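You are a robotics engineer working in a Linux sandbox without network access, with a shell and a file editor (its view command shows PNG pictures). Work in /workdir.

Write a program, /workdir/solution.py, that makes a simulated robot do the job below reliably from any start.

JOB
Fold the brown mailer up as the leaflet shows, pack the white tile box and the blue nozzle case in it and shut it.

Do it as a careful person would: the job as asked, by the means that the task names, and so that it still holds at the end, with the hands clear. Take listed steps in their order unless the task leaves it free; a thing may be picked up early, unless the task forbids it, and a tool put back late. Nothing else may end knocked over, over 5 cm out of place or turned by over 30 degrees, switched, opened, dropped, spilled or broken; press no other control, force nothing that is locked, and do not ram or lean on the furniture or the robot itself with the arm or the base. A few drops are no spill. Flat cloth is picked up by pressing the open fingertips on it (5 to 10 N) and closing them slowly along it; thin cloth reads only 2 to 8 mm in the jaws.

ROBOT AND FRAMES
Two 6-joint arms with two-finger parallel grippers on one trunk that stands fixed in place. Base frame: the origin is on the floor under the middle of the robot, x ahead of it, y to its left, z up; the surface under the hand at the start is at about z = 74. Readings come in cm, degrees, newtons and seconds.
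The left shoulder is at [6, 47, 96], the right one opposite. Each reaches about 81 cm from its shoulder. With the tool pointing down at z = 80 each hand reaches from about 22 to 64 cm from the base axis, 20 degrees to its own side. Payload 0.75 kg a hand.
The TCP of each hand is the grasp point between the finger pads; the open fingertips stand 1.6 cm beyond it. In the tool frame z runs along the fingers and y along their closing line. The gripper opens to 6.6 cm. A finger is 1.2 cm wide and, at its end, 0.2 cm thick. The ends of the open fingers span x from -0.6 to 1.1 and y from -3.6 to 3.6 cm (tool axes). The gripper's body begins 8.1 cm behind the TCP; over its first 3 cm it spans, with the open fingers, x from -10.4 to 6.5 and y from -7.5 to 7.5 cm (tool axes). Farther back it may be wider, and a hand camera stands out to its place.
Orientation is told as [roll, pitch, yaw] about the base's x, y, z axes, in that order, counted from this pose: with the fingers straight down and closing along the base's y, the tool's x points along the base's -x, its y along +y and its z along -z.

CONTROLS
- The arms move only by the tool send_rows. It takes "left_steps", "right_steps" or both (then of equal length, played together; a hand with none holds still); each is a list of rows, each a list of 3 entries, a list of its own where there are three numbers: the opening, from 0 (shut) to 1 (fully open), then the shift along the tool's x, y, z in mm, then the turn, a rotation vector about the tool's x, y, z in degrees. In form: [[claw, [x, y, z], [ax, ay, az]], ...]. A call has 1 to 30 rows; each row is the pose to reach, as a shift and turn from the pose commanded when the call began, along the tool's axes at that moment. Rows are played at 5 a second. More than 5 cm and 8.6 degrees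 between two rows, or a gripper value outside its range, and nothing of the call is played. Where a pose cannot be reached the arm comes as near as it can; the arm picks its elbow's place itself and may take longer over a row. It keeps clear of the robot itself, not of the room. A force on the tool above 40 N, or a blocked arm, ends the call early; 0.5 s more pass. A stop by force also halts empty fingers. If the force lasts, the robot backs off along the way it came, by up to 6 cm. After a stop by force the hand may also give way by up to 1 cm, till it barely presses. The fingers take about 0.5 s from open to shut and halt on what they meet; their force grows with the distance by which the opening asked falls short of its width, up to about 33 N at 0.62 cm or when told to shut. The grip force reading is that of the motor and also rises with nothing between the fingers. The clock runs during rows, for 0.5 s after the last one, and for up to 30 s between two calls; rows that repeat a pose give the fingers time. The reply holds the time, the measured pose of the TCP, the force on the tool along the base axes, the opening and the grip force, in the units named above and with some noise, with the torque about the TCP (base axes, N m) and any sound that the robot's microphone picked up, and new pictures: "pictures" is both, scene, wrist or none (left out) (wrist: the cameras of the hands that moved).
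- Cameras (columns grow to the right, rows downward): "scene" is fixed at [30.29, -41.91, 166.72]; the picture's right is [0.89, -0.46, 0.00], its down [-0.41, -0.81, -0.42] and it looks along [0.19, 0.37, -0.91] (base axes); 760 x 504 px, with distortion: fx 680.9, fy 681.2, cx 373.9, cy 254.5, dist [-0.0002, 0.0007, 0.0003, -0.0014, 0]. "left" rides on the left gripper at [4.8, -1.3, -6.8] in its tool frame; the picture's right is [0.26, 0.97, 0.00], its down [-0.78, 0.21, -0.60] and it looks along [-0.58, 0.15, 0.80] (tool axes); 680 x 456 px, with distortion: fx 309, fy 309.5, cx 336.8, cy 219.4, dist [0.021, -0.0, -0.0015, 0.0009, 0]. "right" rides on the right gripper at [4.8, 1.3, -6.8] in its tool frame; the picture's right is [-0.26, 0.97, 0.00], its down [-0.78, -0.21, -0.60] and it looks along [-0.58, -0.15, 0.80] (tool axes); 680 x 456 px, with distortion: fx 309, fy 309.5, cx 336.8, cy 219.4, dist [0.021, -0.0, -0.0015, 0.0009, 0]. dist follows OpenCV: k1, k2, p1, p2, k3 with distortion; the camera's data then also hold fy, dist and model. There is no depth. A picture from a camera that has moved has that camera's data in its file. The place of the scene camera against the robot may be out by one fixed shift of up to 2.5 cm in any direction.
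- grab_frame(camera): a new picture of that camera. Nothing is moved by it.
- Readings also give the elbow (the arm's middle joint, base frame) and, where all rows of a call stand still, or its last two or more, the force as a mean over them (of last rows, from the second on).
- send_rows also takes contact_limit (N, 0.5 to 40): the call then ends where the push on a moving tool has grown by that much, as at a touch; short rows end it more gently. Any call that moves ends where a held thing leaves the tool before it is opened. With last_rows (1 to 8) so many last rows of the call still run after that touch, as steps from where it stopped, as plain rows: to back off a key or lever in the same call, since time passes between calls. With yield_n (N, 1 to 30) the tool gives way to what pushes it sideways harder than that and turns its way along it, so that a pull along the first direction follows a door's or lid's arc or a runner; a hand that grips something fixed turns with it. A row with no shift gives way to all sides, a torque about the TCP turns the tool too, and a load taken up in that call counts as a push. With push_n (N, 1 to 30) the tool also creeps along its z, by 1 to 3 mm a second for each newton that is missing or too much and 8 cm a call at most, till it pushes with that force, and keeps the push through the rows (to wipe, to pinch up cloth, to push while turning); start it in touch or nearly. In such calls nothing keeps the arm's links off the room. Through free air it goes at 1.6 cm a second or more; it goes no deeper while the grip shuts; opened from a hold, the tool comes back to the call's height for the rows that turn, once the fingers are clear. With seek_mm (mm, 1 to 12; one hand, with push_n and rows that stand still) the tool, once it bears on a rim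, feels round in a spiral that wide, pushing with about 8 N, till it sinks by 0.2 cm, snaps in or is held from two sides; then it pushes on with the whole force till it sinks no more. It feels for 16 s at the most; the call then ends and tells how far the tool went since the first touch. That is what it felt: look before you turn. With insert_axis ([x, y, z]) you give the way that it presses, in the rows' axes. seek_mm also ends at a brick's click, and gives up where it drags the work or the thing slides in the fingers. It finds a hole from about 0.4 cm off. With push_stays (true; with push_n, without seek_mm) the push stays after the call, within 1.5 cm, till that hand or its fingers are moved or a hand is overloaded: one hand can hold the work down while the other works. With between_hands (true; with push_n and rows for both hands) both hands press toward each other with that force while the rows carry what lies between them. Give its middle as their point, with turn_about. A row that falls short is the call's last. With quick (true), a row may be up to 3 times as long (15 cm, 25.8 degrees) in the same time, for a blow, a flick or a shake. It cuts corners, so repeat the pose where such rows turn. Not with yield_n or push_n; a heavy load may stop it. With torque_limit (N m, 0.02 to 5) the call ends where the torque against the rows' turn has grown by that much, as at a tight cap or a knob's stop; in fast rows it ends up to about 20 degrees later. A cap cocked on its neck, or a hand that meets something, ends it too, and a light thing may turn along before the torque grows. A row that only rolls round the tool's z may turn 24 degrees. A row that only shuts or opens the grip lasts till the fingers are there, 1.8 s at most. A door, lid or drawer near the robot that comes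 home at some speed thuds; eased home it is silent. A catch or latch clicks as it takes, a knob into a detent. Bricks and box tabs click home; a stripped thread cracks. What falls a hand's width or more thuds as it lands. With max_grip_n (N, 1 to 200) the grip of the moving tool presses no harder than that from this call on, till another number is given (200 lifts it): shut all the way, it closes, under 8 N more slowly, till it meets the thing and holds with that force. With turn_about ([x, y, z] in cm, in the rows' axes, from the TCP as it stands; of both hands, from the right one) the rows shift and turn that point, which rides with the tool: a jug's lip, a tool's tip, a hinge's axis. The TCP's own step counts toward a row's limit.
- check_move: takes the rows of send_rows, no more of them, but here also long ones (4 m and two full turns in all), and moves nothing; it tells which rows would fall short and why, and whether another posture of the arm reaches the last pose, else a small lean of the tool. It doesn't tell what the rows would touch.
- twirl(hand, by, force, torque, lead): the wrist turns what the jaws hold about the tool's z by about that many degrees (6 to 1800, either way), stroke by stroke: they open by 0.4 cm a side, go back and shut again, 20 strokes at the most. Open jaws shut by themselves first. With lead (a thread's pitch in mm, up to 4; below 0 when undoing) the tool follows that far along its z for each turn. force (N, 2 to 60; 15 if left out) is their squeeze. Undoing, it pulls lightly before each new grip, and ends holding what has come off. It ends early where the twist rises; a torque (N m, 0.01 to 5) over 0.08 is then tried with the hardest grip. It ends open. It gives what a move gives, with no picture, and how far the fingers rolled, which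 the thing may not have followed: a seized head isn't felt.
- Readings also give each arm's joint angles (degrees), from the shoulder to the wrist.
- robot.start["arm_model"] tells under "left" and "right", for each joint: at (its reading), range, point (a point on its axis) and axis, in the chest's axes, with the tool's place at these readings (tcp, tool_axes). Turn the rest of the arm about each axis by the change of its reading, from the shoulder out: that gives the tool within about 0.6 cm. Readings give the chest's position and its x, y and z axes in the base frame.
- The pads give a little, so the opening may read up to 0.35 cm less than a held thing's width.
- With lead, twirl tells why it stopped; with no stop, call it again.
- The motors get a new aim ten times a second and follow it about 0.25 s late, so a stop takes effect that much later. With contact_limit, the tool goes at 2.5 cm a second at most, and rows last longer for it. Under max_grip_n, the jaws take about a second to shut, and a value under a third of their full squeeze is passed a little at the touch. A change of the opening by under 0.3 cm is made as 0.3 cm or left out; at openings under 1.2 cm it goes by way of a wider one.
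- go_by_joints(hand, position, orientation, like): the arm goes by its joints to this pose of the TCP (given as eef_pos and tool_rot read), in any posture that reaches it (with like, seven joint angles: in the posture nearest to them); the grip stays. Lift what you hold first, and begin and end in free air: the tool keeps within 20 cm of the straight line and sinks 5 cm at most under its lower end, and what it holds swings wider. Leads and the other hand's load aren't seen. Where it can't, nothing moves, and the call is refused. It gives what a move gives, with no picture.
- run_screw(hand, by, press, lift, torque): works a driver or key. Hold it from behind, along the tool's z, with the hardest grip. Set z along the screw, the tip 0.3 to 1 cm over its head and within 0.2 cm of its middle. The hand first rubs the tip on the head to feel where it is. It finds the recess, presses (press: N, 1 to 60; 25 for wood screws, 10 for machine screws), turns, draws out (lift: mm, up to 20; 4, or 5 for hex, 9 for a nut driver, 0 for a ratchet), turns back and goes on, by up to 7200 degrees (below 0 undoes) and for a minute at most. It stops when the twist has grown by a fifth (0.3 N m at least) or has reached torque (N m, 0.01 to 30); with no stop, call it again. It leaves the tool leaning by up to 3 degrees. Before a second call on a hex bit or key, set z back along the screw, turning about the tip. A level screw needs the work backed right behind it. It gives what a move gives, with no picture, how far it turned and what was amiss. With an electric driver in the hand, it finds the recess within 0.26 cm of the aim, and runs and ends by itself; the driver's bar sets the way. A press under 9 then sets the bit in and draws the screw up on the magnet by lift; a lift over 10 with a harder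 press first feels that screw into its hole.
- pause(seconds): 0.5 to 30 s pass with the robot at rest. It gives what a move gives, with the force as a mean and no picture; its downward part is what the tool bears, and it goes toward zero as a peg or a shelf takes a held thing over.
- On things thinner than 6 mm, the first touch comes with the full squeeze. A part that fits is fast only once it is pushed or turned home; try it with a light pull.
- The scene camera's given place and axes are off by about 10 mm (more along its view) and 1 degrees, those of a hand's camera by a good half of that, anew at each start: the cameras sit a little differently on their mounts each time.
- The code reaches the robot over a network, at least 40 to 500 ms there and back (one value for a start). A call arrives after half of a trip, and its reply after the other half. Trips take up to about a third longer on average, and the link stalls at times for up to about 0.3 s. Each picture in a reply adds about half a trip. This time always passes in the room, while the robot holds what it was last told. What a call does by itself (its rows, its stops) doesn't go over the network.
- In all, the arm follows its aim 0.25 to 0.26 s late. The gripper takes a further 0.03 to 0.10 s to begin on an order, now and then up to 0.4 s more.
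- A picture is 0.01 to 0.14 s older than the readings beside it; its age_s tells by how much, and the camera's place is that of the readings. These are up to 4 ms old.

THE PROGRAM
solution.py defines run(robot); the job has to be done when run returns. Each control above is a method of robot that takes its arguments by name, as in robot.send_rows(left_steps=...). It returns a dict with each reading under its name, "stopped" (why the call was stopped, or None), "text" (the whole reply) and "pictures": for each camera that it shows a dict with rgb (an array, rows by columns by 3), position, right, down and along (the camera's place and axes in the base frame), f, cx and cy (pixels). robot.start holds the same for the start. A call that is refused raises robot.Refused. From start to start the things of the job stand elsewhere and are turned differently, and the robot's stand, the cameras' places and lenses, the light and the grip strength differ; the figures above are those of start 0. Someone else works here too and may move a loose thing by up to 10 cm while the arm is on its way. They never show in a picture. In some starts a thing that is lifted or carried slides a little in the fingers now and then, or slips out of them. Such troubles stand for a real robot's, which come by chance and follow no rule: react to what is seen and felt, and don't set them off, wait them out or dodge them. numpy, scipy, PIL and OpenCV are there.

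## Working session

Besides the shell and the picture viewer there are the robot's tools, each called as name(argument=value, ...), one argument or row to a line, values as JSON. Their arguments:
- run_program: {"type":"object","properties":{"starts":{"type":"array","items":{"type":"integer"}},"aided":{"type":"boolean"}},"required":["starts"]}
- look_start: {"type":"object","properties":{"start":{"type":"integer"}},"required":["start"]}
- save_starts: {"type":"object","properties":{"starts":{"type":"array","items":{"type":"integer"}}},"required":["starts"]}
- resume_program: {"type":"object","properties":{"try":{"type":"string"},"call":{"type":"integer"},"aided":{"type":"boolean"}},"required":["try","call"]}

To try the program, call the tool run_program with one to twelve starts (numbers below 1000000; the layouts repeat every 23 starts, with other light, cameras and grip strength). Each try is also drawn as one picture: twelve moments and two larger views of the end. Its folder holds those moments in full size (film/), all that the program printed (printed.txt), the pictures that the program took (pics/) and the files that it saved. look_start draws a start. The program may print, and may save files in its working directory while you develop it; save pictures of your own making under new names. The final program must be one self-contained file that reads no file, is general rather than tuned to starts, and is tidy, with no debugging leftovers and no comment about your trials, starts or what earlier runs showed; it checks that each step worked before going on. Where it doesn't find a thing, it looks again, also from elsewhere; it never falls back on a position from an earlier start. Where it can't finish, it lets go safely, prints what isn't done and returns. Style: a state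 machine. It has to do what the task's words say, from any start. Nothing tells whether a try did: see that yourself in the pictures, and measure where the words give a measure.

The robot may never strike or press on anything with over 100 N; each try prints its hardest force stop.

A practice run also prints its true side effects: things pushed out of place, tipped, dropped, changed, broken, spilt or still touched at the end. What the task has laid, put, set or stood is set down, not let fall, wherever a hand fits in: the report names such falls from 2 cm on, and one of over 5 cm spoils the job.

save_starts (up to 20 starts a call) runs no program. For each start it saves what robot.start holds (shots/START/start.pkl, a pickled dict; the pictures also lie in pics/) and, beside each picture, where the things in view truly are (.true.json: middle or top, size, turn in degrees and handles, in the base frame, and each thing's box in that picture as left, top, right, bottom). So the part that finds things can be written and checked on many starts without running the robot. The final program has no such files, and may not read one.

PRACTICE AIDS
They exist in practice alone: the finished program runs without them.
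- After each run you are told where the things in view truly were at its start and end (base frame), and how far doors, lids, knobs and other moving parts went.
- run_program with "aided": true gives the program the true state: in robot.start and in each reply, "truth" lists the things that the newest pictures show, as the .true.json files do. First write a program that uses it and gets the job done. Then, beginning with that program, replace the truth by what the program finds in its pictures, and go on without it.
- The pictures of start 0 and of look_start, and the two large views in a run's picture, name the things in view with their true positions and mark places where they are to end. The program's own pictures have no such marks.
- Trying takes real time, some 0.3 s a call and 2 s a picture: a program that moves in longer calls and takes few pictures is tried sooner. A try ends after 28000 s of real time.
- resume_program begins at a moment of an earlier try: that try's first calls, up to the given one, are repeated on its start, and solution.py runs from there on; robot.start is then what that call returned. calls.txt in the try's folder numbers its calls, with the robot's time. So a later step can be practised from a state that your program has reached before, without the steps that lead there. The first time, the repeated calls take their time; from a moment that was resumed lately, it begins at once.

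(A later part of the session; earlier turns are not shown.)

View /tmp/m0.png

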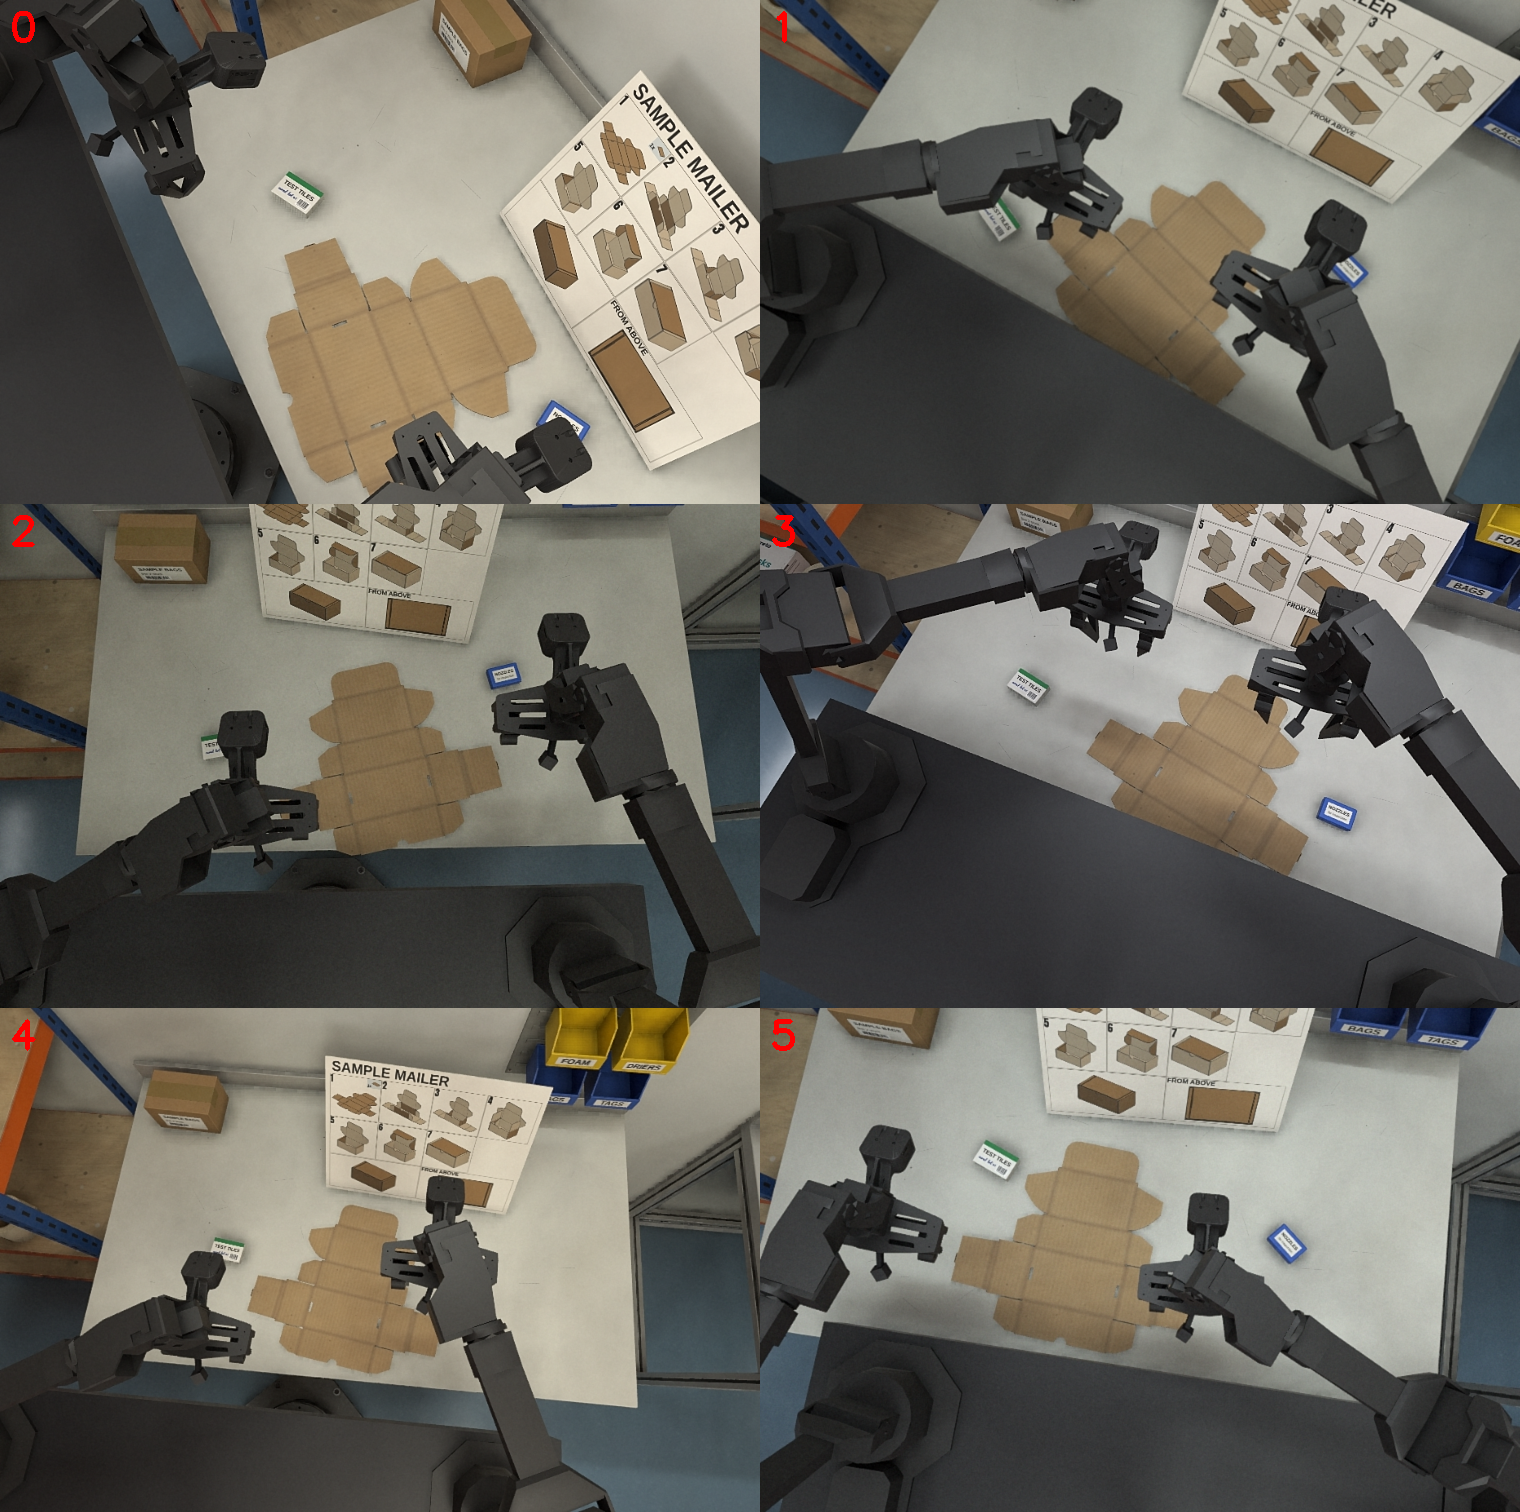

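View /tmp/m1.png

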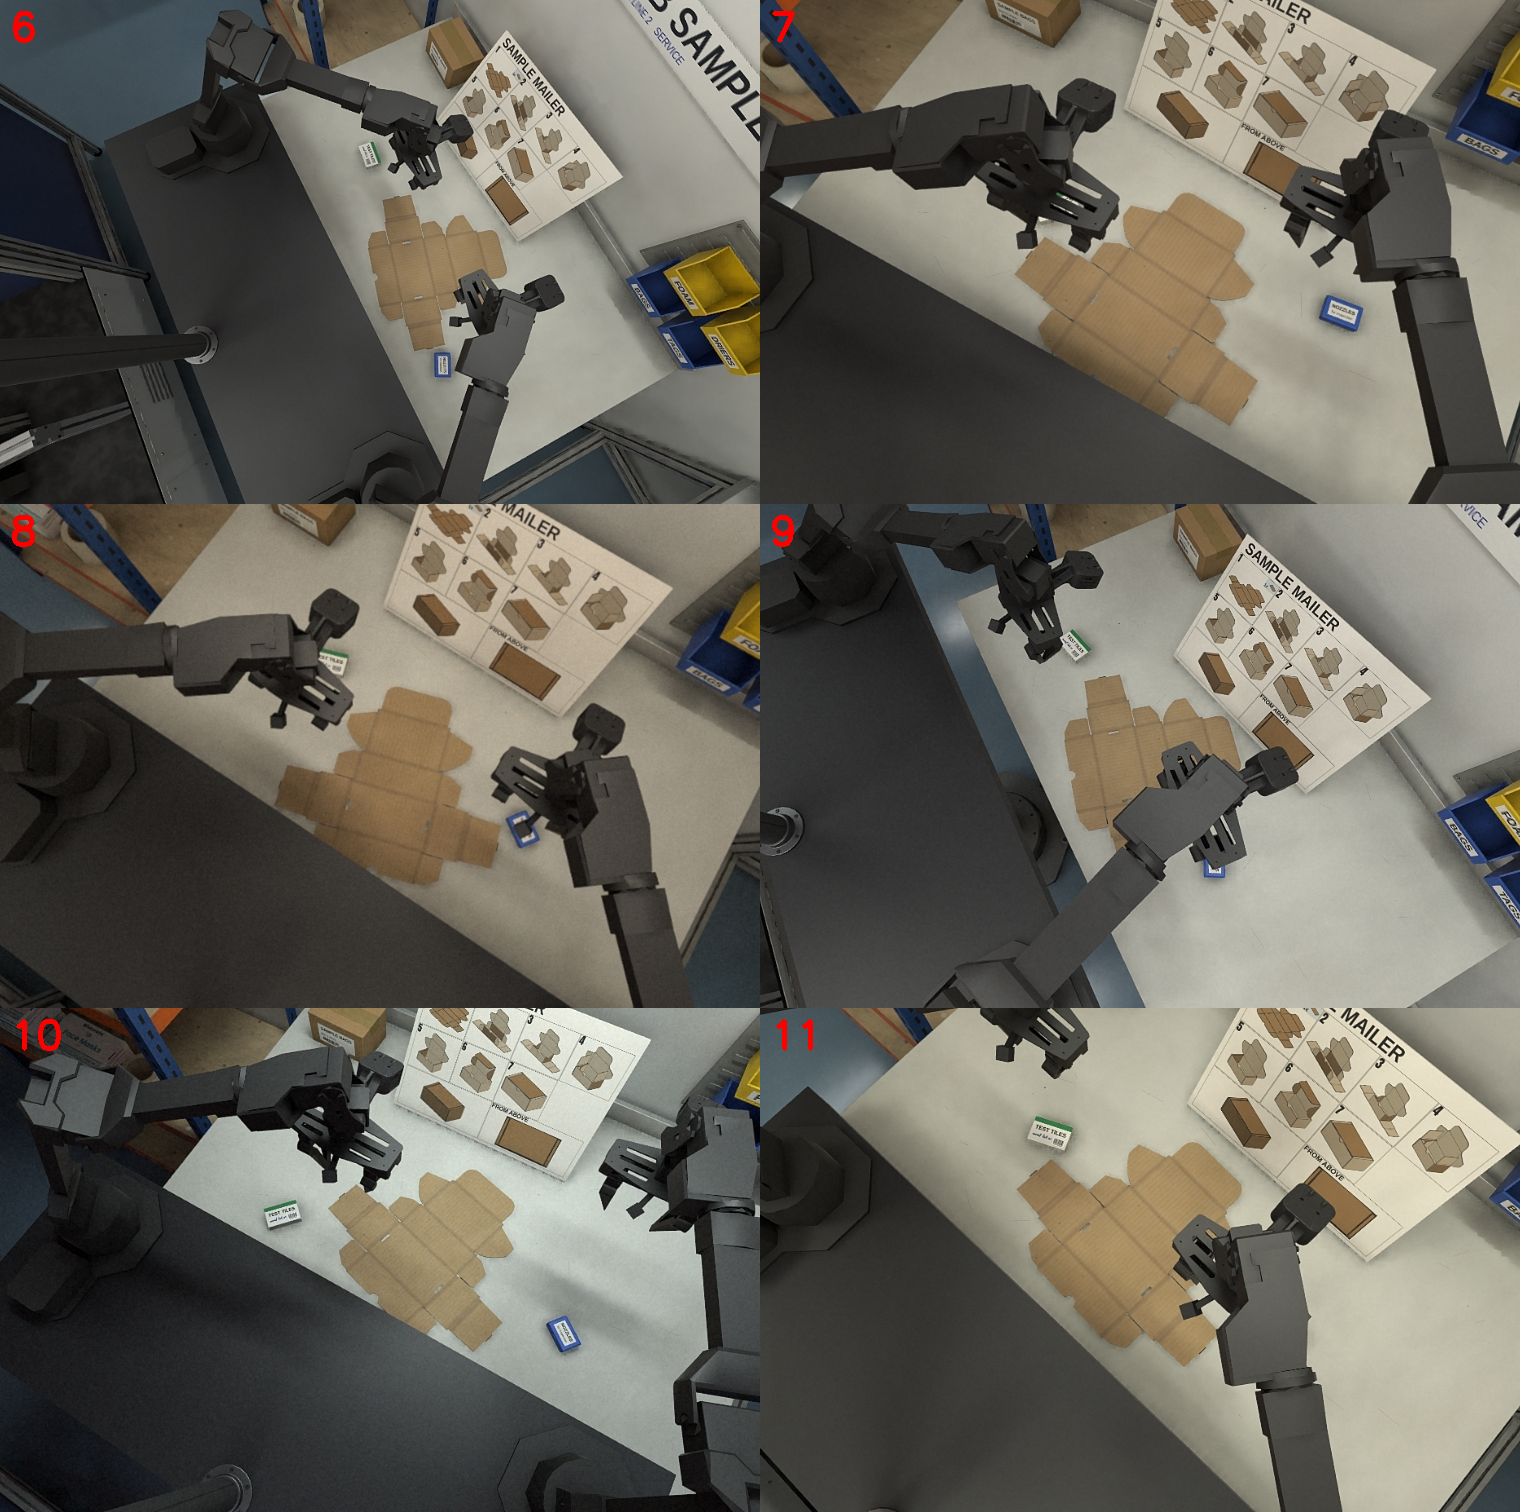

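View /tmp/m2.png

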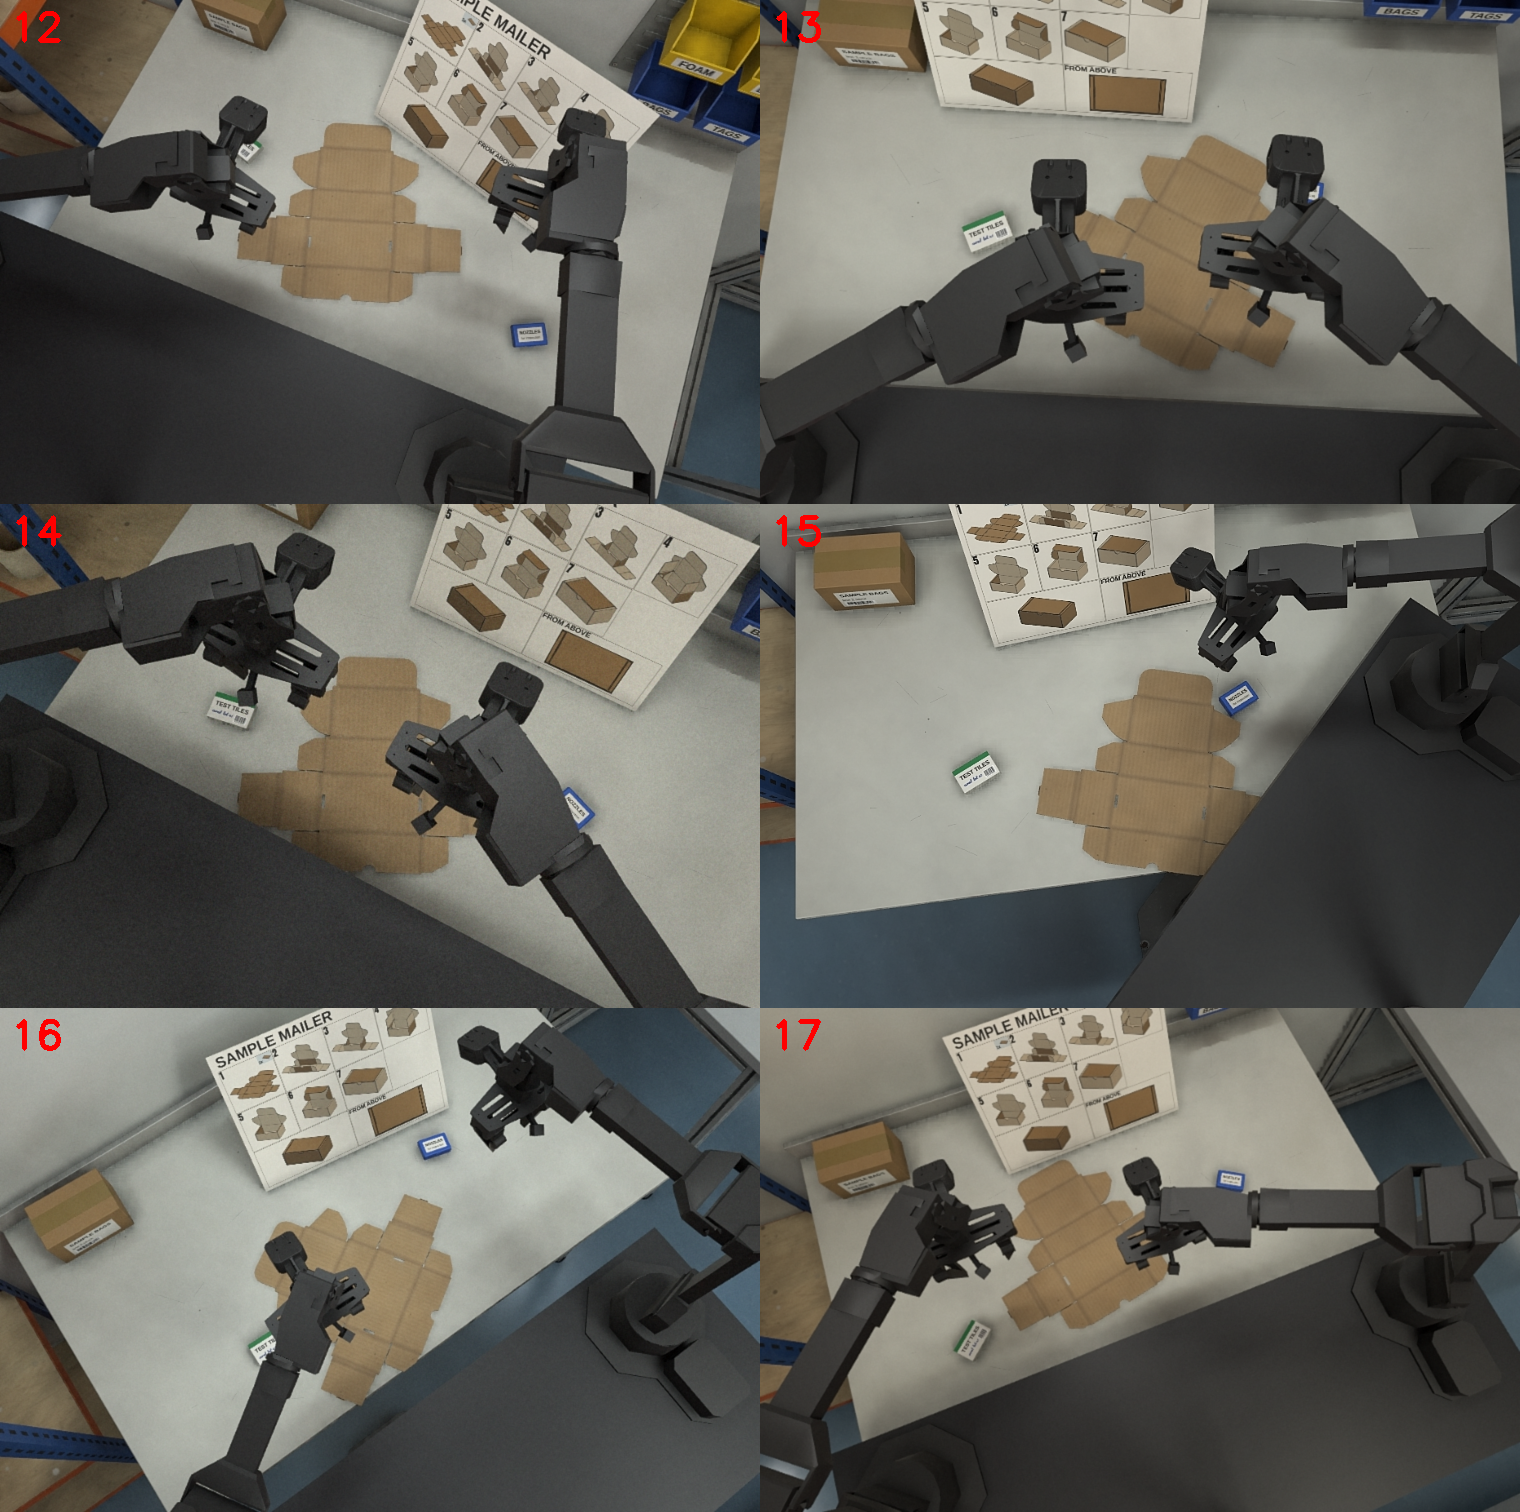

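View /tmp/m3.png

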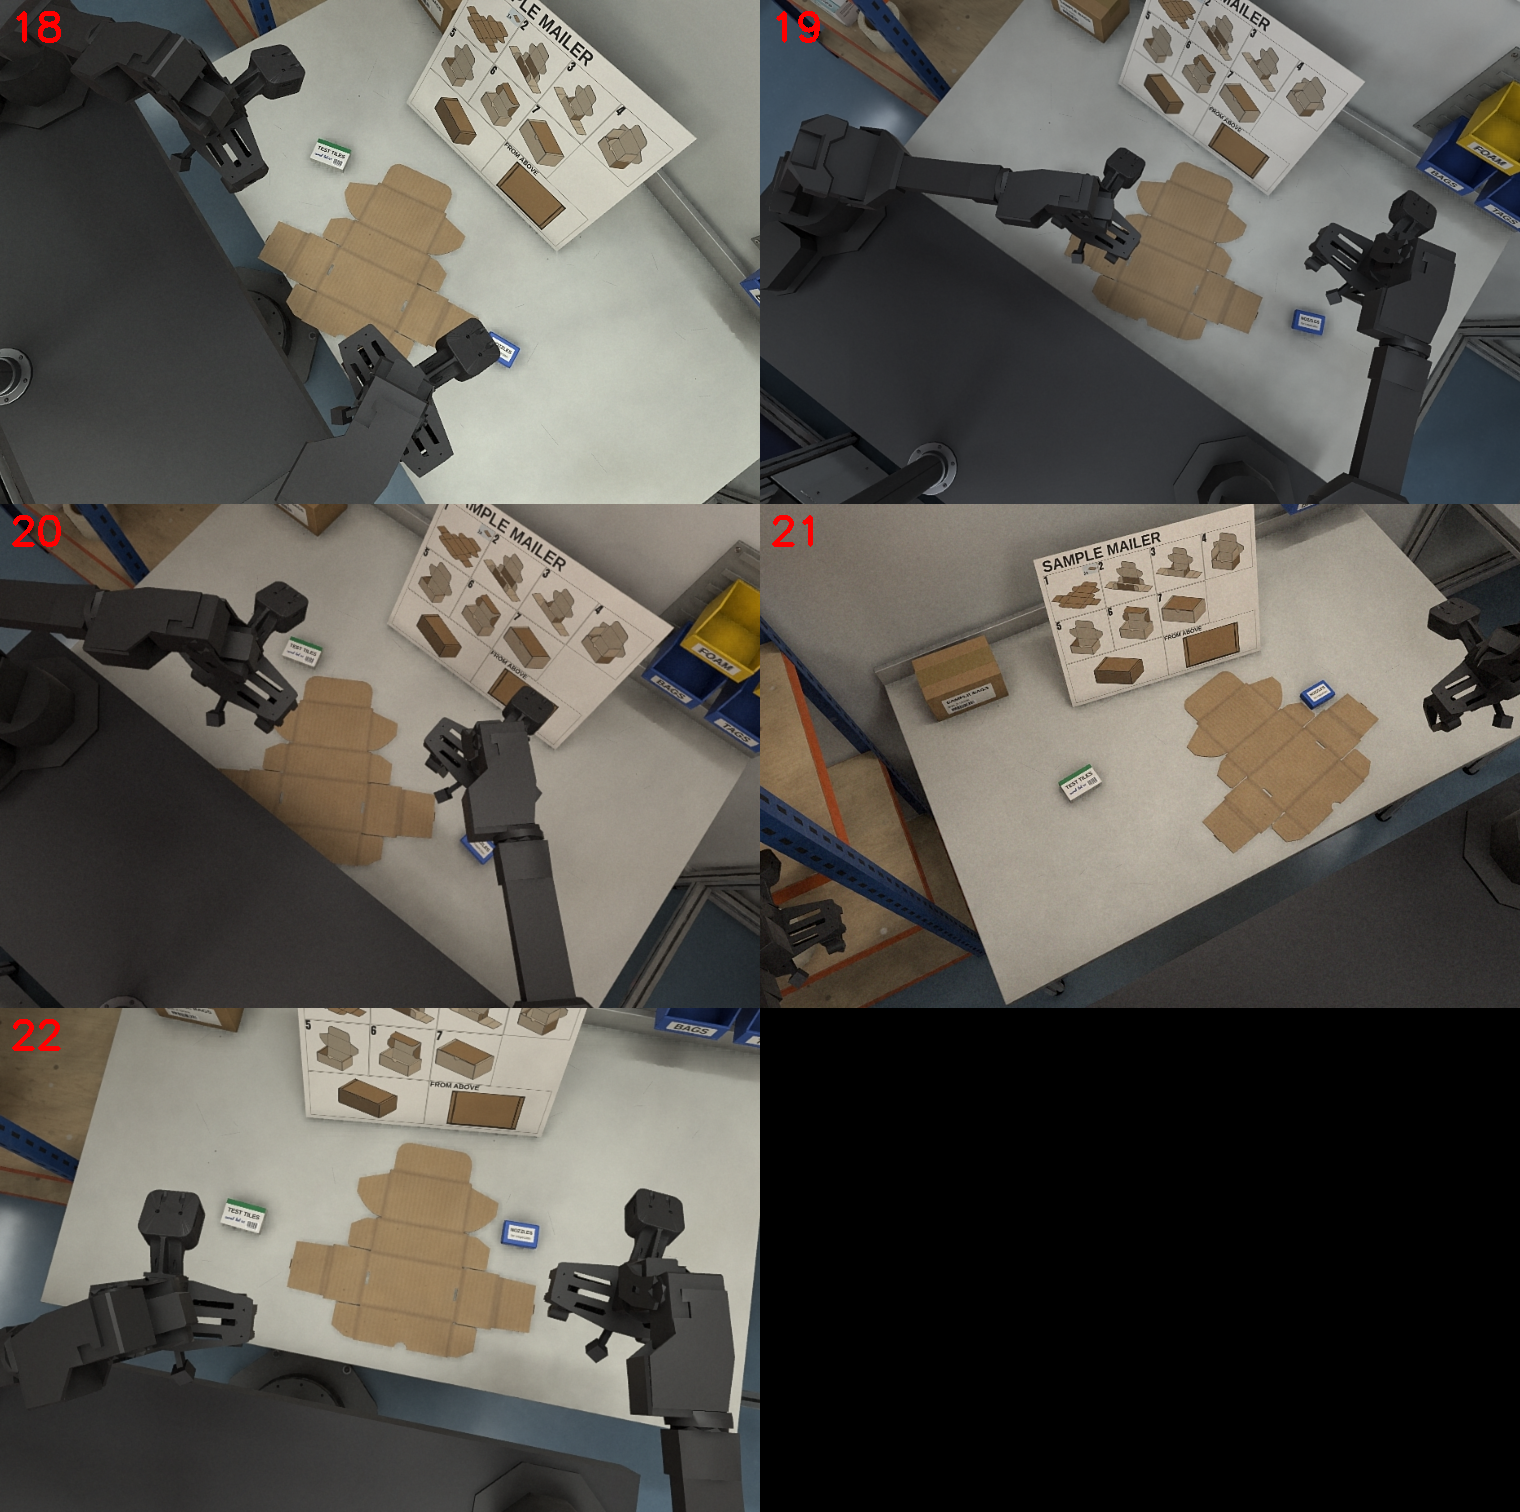

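```bash
mkdir -p /workdir/dev; cd /workdir; cat > dev/base0.py <<'EOF'
import numpy as np, pickle, time, os
from scipy.spatial.transform import Rotation as Rot
R0=np.diag([-1.,1,-1])
def rpy2R(r): return Rot.from_euler('xyz',r,degrees=True).as_matrix()@R0
def R2rpy(R): return Rot.from_matrix(R@R0).as_euler('xyz',degrees=True)
class Arm:
    def __init__(s,robot,name):
        s.r=robot; s.n=name
        s.p=np.array(robot.start[name+'_eef_pos'],float); s.R=rpy2R(robot.start[name+'_tool_rot']); s.g=1.0
    def rows(s,p,R,g,n=None,step=3.0,turn=7.0):
        d=s.R.T@(np.array(p)-s.p); w=Rot.from_matrix(s.R.T@R).as_rotvec(degrees=True)
        n=n or int(max(1,np.ceil(np.linalg.norm(d)/step),np.ceil(np.linalg.norm(w)/turn)))
        return [[g,(d*10*(i+1)/n).tolist(),(w*(i+1)/n).tolist()] for i in range(n)]
    def go(s,p,R,g=None,n=None,hold=0,**k):
        g=s.g if g is None else g
        rows=s.rows(p,R,g,n); rows+= [rows[-1]]*hold
        r=s.r.send_rows(**{s.n+'_steps':rows},**k)
        s.p=np.array(p,float); s.R=R; s.g=g
        return r
EOF
cat dev/base0.py > solution.py; cat >> solution.py <<'EOF'
def run(robot):
    print(os.getcwd(), os.listdir('.'))
    print([m for m in dir(robot) if not m.startswith('_')])
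    L=Arm(robot,'left'); R=Arm(robot,'right')
    print(robot.start.get('truth'))
    r=L.go([30,35,100],rpy2R([0,0,0]))
    print(r['text']); print(r.keys())
    c=robot.check_move(right_steps=R.rows([90,-20,100],rpy2R([0,-30,0]),1.0,n=3)); print(c)
    r=R.go([40,-20,104],rpy2R([0,-30,0]),pictures='both'); print(r['text'])
    r=R.go([55,-18,98],rpy2R([0,-25,0]),g=1.0,pictures='wrist'); print(r['text'])
    r=R.go([55,-12,106],rpy2R([0,-25,0]),g=1.0,pictures='wrist'); print(r['text'])
    r=R.go([40,-18,100],rpy2R([0,20,0]),g=1.0,pictures='wrist'); print(r['text'])
    r=R.go([50,-18,92],rpy2R([0,20,0]),g=0.0,pictures='wrist'); print(r['text'])
    r=R.go([40,-50,100],rpy2R([0,0,0]),g=0.0,pictures='scene'); print(r['text'])
    print(r.get('truth'))
    g=robot.grab_frame(camera='left'); print(g.keys(), g['text'])
EOF
```

```text
(no output)
```

run_program(
  starts=[0],
  aided=true,
)

```text
start 0: the program ran to its end; ended at 18 s after 9 calls; force stops 0; side effects: none; picture: runs/003_start0/film.png
truly, at the start (base frame, cm): brown mailer middle [39.3, -17.6, 74.1], turned -97.0 degrees; white tile box middle [43.8, 12.0, 74.8], turned -64.0 degrees; brown mailer inside top [39.7, -17.6, 74.3], turned -97.0 degrees; blue nozzle case middle [60.2, -37.0, 74.9], turned -65.0 degrees; brown mailer right inner wall middle [37.2, -35.6, 74.1], turned to -0.0 degrees (shut 90.0, open 0.0); brown mailer right wall top middle [37.6, -32.3, 74.1], turned to -0.0 degrees (shut 90.0, open 0.0); brown mailer right outer wall middle [38.0, -28.9, 74.1], turned to -0.0 degrees (shut 90.0, open 0.0); brown mailer right front ear middle [30.6, -26.7, 74.1], turned to -0.0 degrees (shut 90.0, open 0.0); brown mailer right back ear middle [45.6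, -28.4, 74.1], turned to 0.0 degrees (shut 90.0, open 0.0); brown mailer right lid wing middle [53.3, -28.7, 74.1], turned to 0.0 degrees (shut 90.0, open 0.0); brown mailer left front ear middle [32.9, -6.8, 74.1], turned to -0.0 degrees (shut 90.0, open 0.0); brown mailer front wall middle [31.6, -16.7, 74.1], turned to 0.0 degrees (shut 90.0, open 0.0); brown mailer back wall middle [46.9, -18.5, 74.1], turned to -0.0 degrees (shut 90.0, open 0.0); brown mailer left inner wall middle [41.3, 0.4, 74.1], turned to -0.0 degrees (shut 90.0, open 0.0); brown mailer left wall top middle [40.9, -2.9, 74.1], turned to -0.0 degrees (shut 90.0, open 0.0); brown mailer left outer wall middle [40.5, -6.3, 74.1], turned to -0.0 degrees (shut 90.0, open 0.0)
truly, at the end (base frame, cm): brown mailer middle [39.3, -17.6, 74.1], turned -97.0 degrees; white tile box middle [43.8, 12.0, 74.8], turned -64.0 degrees; brown mailer inside top [39.7, -17.6, 74.3], turned -97.0 degrees; blue nozzle case middle [60.2, -37.0, 74.9], turned -65.0 degrees; brown mailer right inner wall middle [37.2, -35.6, 74.1], turned to -0.0 degrees (shut 90.0, open 0.0); brown mailer right wall top middle [37.6, -32.3, 74.1], turned to -0.0 degrees (shut 90.0, open 0.0); brown mailer right outer wall middle [38.0, -28.9, 74.1], turned to -0.0 degrees (shut 90.0, open 0.0); brown mailer right back ear middle [45.6, -28.4, 74.1], turned to 0.0 degrees (shut 90.0, open 0.0); brown mailer right lid wing middle [53.3, -28.7, 74.1], turned to 0.0 degrees (shut 90.0, open 0.0); brown mailer right front ear middle [30.6, -26.7, 74.1], turned to -0.0 degrees (shut 90.0, open 0.0); brown mailer back wall middle [46.9, -18.5, 74.1], turned to -0.0 degrees (shut 90.0, open 0.0); brown mailer lid middle [54.4, -19.3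, 74.1], turned to -0.0 degrees (shut 90.0, open 0.0); brown mailer front wall middle [31.6, -16.7, 74.1], turned to 0.0 degrees (shut 90.0, open 0.0); brown mailer tuck flap middle [61.5, -20.1, 74.1], turned to -0.0 degrees (shut 90.0, open 0.0); brown mailer left inner wall middle [41.3, 0.4, 74.1], turned to -0.0 degrees (shut 90.0, open 0.0)
truly, parts that move: brown mailer right inner wall turns from 90 (shut) to 0 (open) degrees: -0 at the start, -0 to -0 on the way, -0 at the end; brown mailer right wall top turns from 90 (shut) to 0 (open) degrees: -0 at the start, -0 to -0 on the way, -0 at the end; brown mailer right outer wall turns from 90 (shut) to 0 (open) degrees: -0 at the start, -0 to -0 on the way, -0 at the end; brown mailer right front ear turns from 90 (shut) to 0 (open) degrees: -0 at the start, -0 to -0 on the way, -0 at the end; brown mailer right back ear turns from 90 (shut) to 0 (open) degrees: 0 at the start, 0 to 0 on the way, 0 at the end; brown mailer right lid wing turns from 90 (shut) to 0 (open) degrees: 0 at the start, 0 to 0 on the way, 0 at the end; brown mailer left front ear turns from 90 (shut) to 0 (open) degrees: -0 at the start, -0 to -0 on the way, -0 at the end; brown mailer front wall turns from 90 (shut) to 0 (open) degrees: 0 at the start, 0 to 0 on the way, 0 at the end
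 [39.7, -17.6, 74.3], 'size': [12.2, 6.6], 'yaw': -97.0}, {'name': 'blue nozzle case', 'centre': [60.2, -37.0, 74.9], 'size': [6.0, 4.0, 1.8], 'yaw': -65.0, 'tilt': 0, 'foot_top_z': [74.0, 75.8]}, {'name': 'brown mailer right inner wall', 'centre': [37.2, -35.6, 74.1], 'handles': [[36.9, -37.8, 74.1]], 'moves': 'turns', 'axis': [-0.99, 0.11, 0.0], 'pivot': [37.5, -32.6, 74.1], 'now': -0.0, 'shut_open': [90.0, 0.0]}, {'name': 'brown mailer right wall top', 'centre': [37.6, -32.3, 74.1], 'moves': 'turns', 'axis': [-0.99, 0.11, 0.0], 'pivot': [37.6, -31.9, 74.1], 'now': -0.0, 'shut_open': [90.0, 0.0]}, {'name': 'brown mailer right outer wall', 'centre': [38.0, -28.9, 74.1], 'moves': 'turns', 'axis': [-0.99, 0.11, 0.0], 'pivot': [38.3, -25.9, 74.1], 'now': -0.0, 'shut_open': [90.0, 0.0]}, {'name': 'brown mailer right back ear', 'centre': [45.6, -28.4, 74.1], 'handles': [[45.1, -29.8, 74.1]], 'moves': 'turns', 'axis': [-0.99, 0.11, 0.0], 'pivot': [46.1, -26.4, 74.1], 'now': 0.0, 'shut_open': [90.0, 0.0]}, {'name': 'brown mailer right lid wing', 'centre': [53.3, -28.7, 74.1], 'handles': [[53.9, -30.9, 74.1]], 'moves': 'turns', 'axis': [-0.99, 0.11, 0.0], 'pivot': [53.4, -26.5, 74.1], 'now': 0.0, 'shut_open': [90.0, 0.0]}, {'name': 'brown mailer right front ear', 'centre': [30.6, -26.7, 74.1], 'handles': [[30.8, -28.2, 74.1]], 'moves': 'turns', 'axis': [-0.99, 0.11, 0.0], 'pivot': [30.6, -24.7, 74.1], 'now': -0.0, 'shut_open': [90.0, 0.0]}, {'name': 'brown mailer back wall', 'centre': [46.9, -18.5, 74.1], 'moves': 'turns', 'axis': [-0.11, -0.99, 0.0], 'pivot': [43.9, -18.1, 74.1], 'now': -0.0, 'shut_open': [90.0, 0.0]}, {'name': 'brown mailer lid', 'centre': [54.4, -19.3, 74.1], 'moves': 'turns', 'axis': [-0.11, -0.99, 0.0], 'pivot': [49.9, -18.8, 74.1], 'now': -0.0, 'shut_open':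 [90.0, 0.0]}, {'name': 'brown mailer front wall', 'centre': [31.6, -16.7, 74.1], 'moves': 'turns', 'axis': [0.11, 0.99, 0.0], 'pivot': [34.6, -17.1, 74.1], 'now': 0.0, 'shut_open': [90.0, 0.0]}, {'name': 'brown mailer tuck flap', 'centre': [61.5, -20.1, 74.1], 'handles': [[63.4, -20.4, 74.1]], 'moves': 'turns', 'axis': [-0.11, -0.99, 0.0], 'pivot': [58.8, -19.8, 74.1], 'now': -0.0, 'shut_open': [90.0, 0.0]}, {'name': 'brown mailer left inner wall', 'centre': [41.3, 0.4, 74.1], 'handles': [[41.6, 2.6, 74.1]], 'moves': 'turns', 'axis': [0.99, -0.11, 0.0], 'pivot': [41.0, -2.6, 74.1], 'now': -0.0, 'shut_open': [90.0, 0.0]}]
dict_keys(['stopped', 'text', 'taken', 'truth', 'pictures']) taken
```

```bash
cd /workdir/runs/003_start0; ls -R . ; cat calls.txt | cut -c1-300; grep -v "^\[{" printed.txt | cut -c1-1500 | head -90
```

```text
.:
calls.txt
film
film.png
pics
printed.txt
solution.py

./film:
00_0s.png
01_0s.png
02_5s.png
03_5s.png
04_5s.png
05_12s.png
06_12s.png
07_17s.png
08_17s.png
09_17s.png
10_18s.png
11_18s.png

./pics:
000_left.json
000_left.png
000_right.json
000_right.png
000_scene.json
000_scene.png
003_right.json
003_right.png
003_scene.json
003_scene.png
004_right.json
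004_right.png
005_right.json
005_right.png
006_right.json
006_right.png
008_right.json
008_right.png
009_scene.json
009_scene.png
010_left.json
010_left.png
1 2.9 s send_rows
2 3.2 s check_move
3 5.3 s send_rows
4 7.6 s send_rows
5 9.3 s send_rows
6 11.6 s send_rows
7 13.5 s send_rows
8 16.9 s send_rows
9 17.3 s grab_frame
/workdir/runs/003_start0 ['.link', 'solution.py', 'printed.txt', 'pics']
['Refused', 'start']
time: 2.9
left_eef_pos: [29.96, 34.88, 100.04]
left_tool_rot: [-0.3, 0.4, 0.2]
left_contact_force: [8.5, -4.0, 3.4]
left_ft_torque: [0.22, 0.12, -0.02]
left_gripper_width: 6.59
left_grasp_force: 0.1
left_joint angles: [26.5, -15.6, 0.0, 118.1, 0.5, 77.8, 26.5]
left_elbow: [3.91, 48.01, 126.48]
right_eef_pos: [36.36, -39.7, 99.89]
right_tool_rot: [-0.3, 0.8, 0.1]
right_contact_force: [-1.7, 0.0, -0.5]
right_ft_torque: [-0.01, -0.27, 0.03]
right_gripper_width: 6.59
right_grasp_force: 0.2
right_joint angles: [13.6, -6.9, 0.0, 109.7, -0.1, 78.2, 13.4]
right_elbow: [8.2, -46.5, 126.51]
left joints allow a turn about the tool's z of: [200.0, -150.0]
chest position: [0.02, -0.02, 96.0]
chest axes: [[1.0, 0.0, 0.0], [0.0, 1.0, 0.0], [0.0, 0.0, 1.0]]
dict_keys(['stopped', 'text', 'time', 'left_eef_pos', 'left_tool_rot', 'left_contact_force', 'left_ft_torque', 'left_gripper_width', 'left_grasp_force', 'left_joint angles', 'left_elbow', 'right_eef_pos', 'right_tool_rot', 'right_contact_force', 'right_ft_torque', 'right_gripper_width', 'right_grasp_force', 'right_joint angles', 'right_elbow', "left joints allow a turn about the tool's z of", 'chest position', 'chest axes', 'truth', 'pictures'])
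{'stopped': None, 'text': 'right hand would fall short: row 2, 3 (row 2: the arm is stretched; short by 8.6 cm and 5.0 degrees; no clear posture reaches the last pose from here)', 'right hand would fall short': 'row 2, 3 (row 2: the arm is stretched; short by 8.6 cm and 5.0 degrees; no clear posture reaches the last pose from here)', 'truth': [{'name': 'brown mailer', 'centre': [39.3, -17.6, 74.1], 'size': [16.6, 9.3, 0.3], 'yaw': -97.0, 'tilt': 0, 'foot_top_z': [74.0, 74.3]}, {'name': 'white tile box', 'centre': [43.8, 12.0, 74.8], 'size': [7.0, 4.5, 1.7], 'yaw': -64.0, 'tilt': 0, 'foot_top_z': [74.0, 75.7]}, {'name': 'brown mailer inside', 'top': [39.7, -17.6, 74.3], 'size': [12.2, 6.6], 'yaw': -97.0}, {'name': 'blue nozzle case', 'centre': [60.2, -37.0, 74.9], 'size': [6.0, 4.0, 1.8], 'yaw': -65.0, 'tilt': 0, 'foot_top_z': [74.0, 75.8]}, {'name': 'brown mailer right inner wall', 'centre': [37.2, -35.6, 74.1], 'handles': [[36.9, -37.8, 74.1]], 'moves': 'turns', 'axis': [-0.99, 0.11, 0.0], 'pivot': [37.5, -32.6, 74.1], 'now': -0.0, 'shut_open': [90.0, 0.0]}, {'name': 'brown mailer right wall top', 'centre': [37.6, -32.3, 74.1], 'moves': 'turns', 'axis': [-0.99, 0.11, 0.0], 'pivot': [37.6, -31.9, 74.1], 'now': -0.0, 'shut_open': [90.0, 0.0]}, {'name': 'brown mailer right outer wall', 'centre': [38.0, -28.9, 74.1], 'moves': 'turns', 'axis': [-0.99, 0.11, 0.0], 'pivot': [38.3, -25.9, 74.1], 'now': -0.0, 'shut_open': [90.0, 0.0]}, {'name': 'brown mailer right front ear', 'centre
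time: 5.3
left_eef_pos: [29.87, 34.97, 100.0]
left_tool_rot: [-0.3, 0.5, 0.2]
left_contact_force: [7.7, -4.5, 3.4]
left_ft_torque: [0.17, 0.13, -0.01]
left_gripper_width: 6.59
left_grasp_force: 0.0
left_joint angles: [26.4, -15.8, 0.0, 118.4, 0.5, 77.8, 26.4]
left_elbow: [3.8, 48.11, 126.48]
right_eef_pos: [39.61, -20.31, 103.81]
right_tool_rot: [-0.8, -29.5, 0.2]
right_contact_force: [-6.5, -7.4, -2.9]
right_ft_torque: [-0.14, 0.26, -0.11]
right_gripper_width: 6.59
right_grasp_force: 0.0
right_joint angles: [48.6, 0.7, 0.0, 98.4, -25.0, 63.2, 56.4]
right_elbow: [10.2, -42.3, 125.9]
right joints allow a turn about the tool's z of: [110.0, -230.0]
chest position: [0.02, -0.02, 96.0]
chest axes: [[1.0, 0.0, 0.0], [0.0, 1.0, 0.0], [0.0, 0.0, 1.0]]
time: 7.6
left_eef_pos: [29.84, 34.99, 99.99]
left_tool_rot: [-0.3, 0.5, 0.2]
left_contact_force: [8.2, -3.6, 2.3]
left_ft_torque: [0.14, 0.13, -0.01]
left_gripper_width: 6.59
left_grasp_force: 0.0
left_joint angles: [26.4, -15.8, 0.0, 118.4, 0.5, 77.8, 26.4]
left_elbow: [3.8, 48.11, 126.48]
right_eef_pos: [54.7, -18.22, 97.92]
right_tool_rot: [-0.5, -25.0, 0.3]
right_contact_force: [-13.4, -9.8, -3.9]
right_ft_torque: [0.11, -0.2, 0.09]
right_gripper_width: 6.59
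right_grasp_force: 0.1
right_joint angles: [35.7, 29.0, 0.0, 67.3, -16.3, 64.1, 40.1]
right_elbow: [22.1, -35.5, 119.31]
right joints allow a turn about the tool's z of: [130.0, -210.0]
chest position: [0.02, -0.02, 96.0]
chest axes: [[1.0, 0.0, 0.0], [0.0, 1.0, 0.0], [0.0, 0.0, 1.0]]
time: 9.3
left_eef_pos: [29.83, 34.99, 99.98]
left_tool_rot: [-0.3, 0.5, 0.2]
left_contact_force: [6.0, -2.9, 1.7]
left_ft_torque: [0.16, 0.1, 0.01]
left_gripper_width: 6.59
left_grasp_force: 0.0
left_joint angles: [26.4, -15.9, 0.0, 118.5, 0.5, 77.8, 26.4]
left_elbow: [3.8, 48.11, 126.48]
right_eef_pos: [55.05, -11.95, 106.04]
right_tool_rot: [-0.1, -25.2, 0.3]
right_contact_force: [-7.5, -7.0, -2.6]
right_ft_torque: [0.16, -0.01, 0.07]
right_gripper_width: 6.59
right_grasp_force: 0.1
right_joint angles: [40.8, 48.6, 0.0, 16.2, -16.1, 95.4, 36.1]
right_elbow: [26.01, -29.72, 111.39]
right joints allow a turn about the tool's z of: [0.0, 0.0]
chest position: [0.02, -0.02, 96.0]
chest axes: [[1.0, 0.0, 0.0], [0.0, 1.0, 0.0], [0.0, 0.0, 1.0]]
time: 11.6
left_eef_pos: [29.8, 35.0, 99.97]
left_tool_rot: [-0.3, 0.5, 0.2]
left_contact_force: [5.1, -3.2, 1.5]
left_ft_torque: [0.11, 0.03, -0.05]
left_gripper_width: 6.59
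```

```bash
cd /workdir/runs/003_start0/pics; python3 -c "
import cv2,numpy as np
a=[cv2.imread(f) for f in ['003_right.png','004_right.png','005_right.png','006_right.png','008_right.png','010_left.png']]
a=[cv2.rotate(x,cv2.ROTATE_180) for x in a]
cv2.imwrite('/tmp/a.png',np.vstack([np.hstack(a[0:2]),np.hstack(a[2:4]),np.hstack(a[4:6])]))
"
```

```text
(no output)
```

View /tmp/a.png

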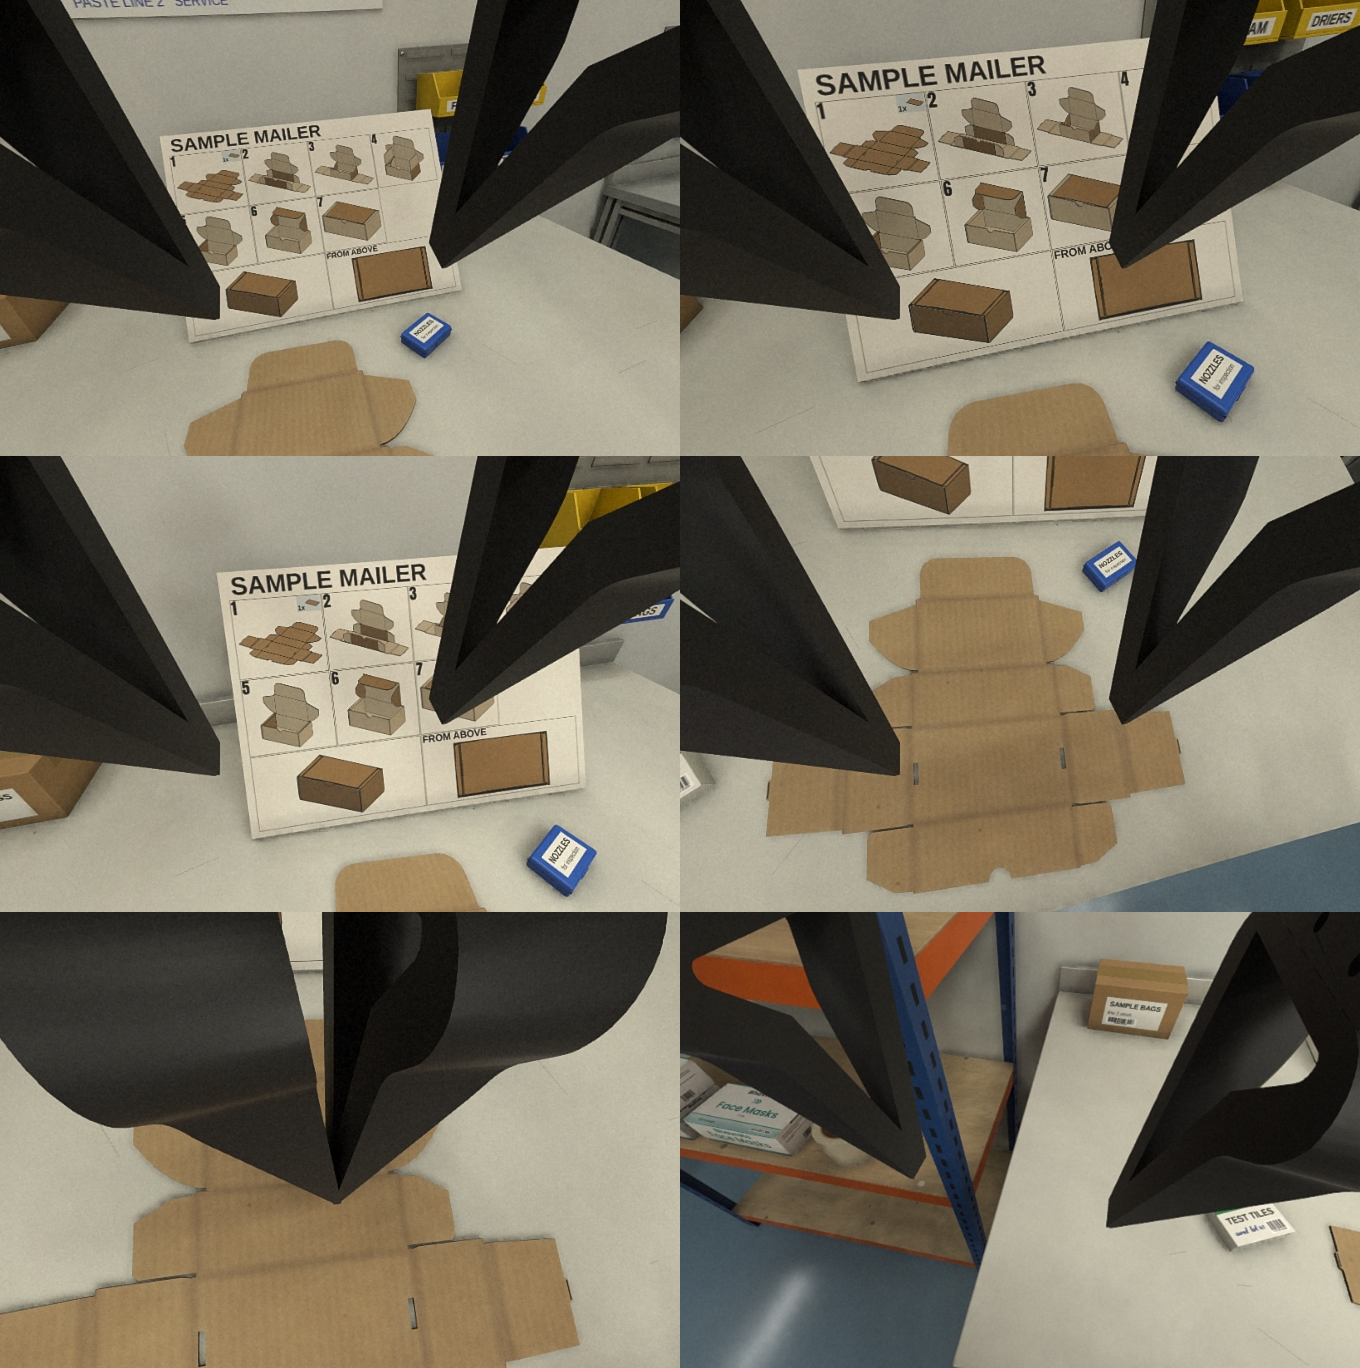

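```bash
cd /workdir; python3 -c "
import cv2,numpy as np
a=cv2.rotate(cv2.imread('runs/003_start0/pics/004_right.png'),cv2.ROTATE_180)[60:300,130:450]
b=cv2.rotate(cv2.imread('runs/003_start0/pics/005_right.png'),cv2.ROTATE_180)[130:370,220:540]
c=cv2.imread('shots/8/pics/000_scene.png')[0:210,400:680]
d=cv2.imread('shots/7/pics/000_scene.png')[0:210,400:680]
f=lambda x:cv2.resize(x,(800,600),interpolation=cv2.INTER_CUBIC)
cv2.imwrite('/tmp/a.png',np.vstack([np.hstack([f(a),f(b)]),np.hstack([f(c),f(d)])]))
"
```

```text
(no output)
```

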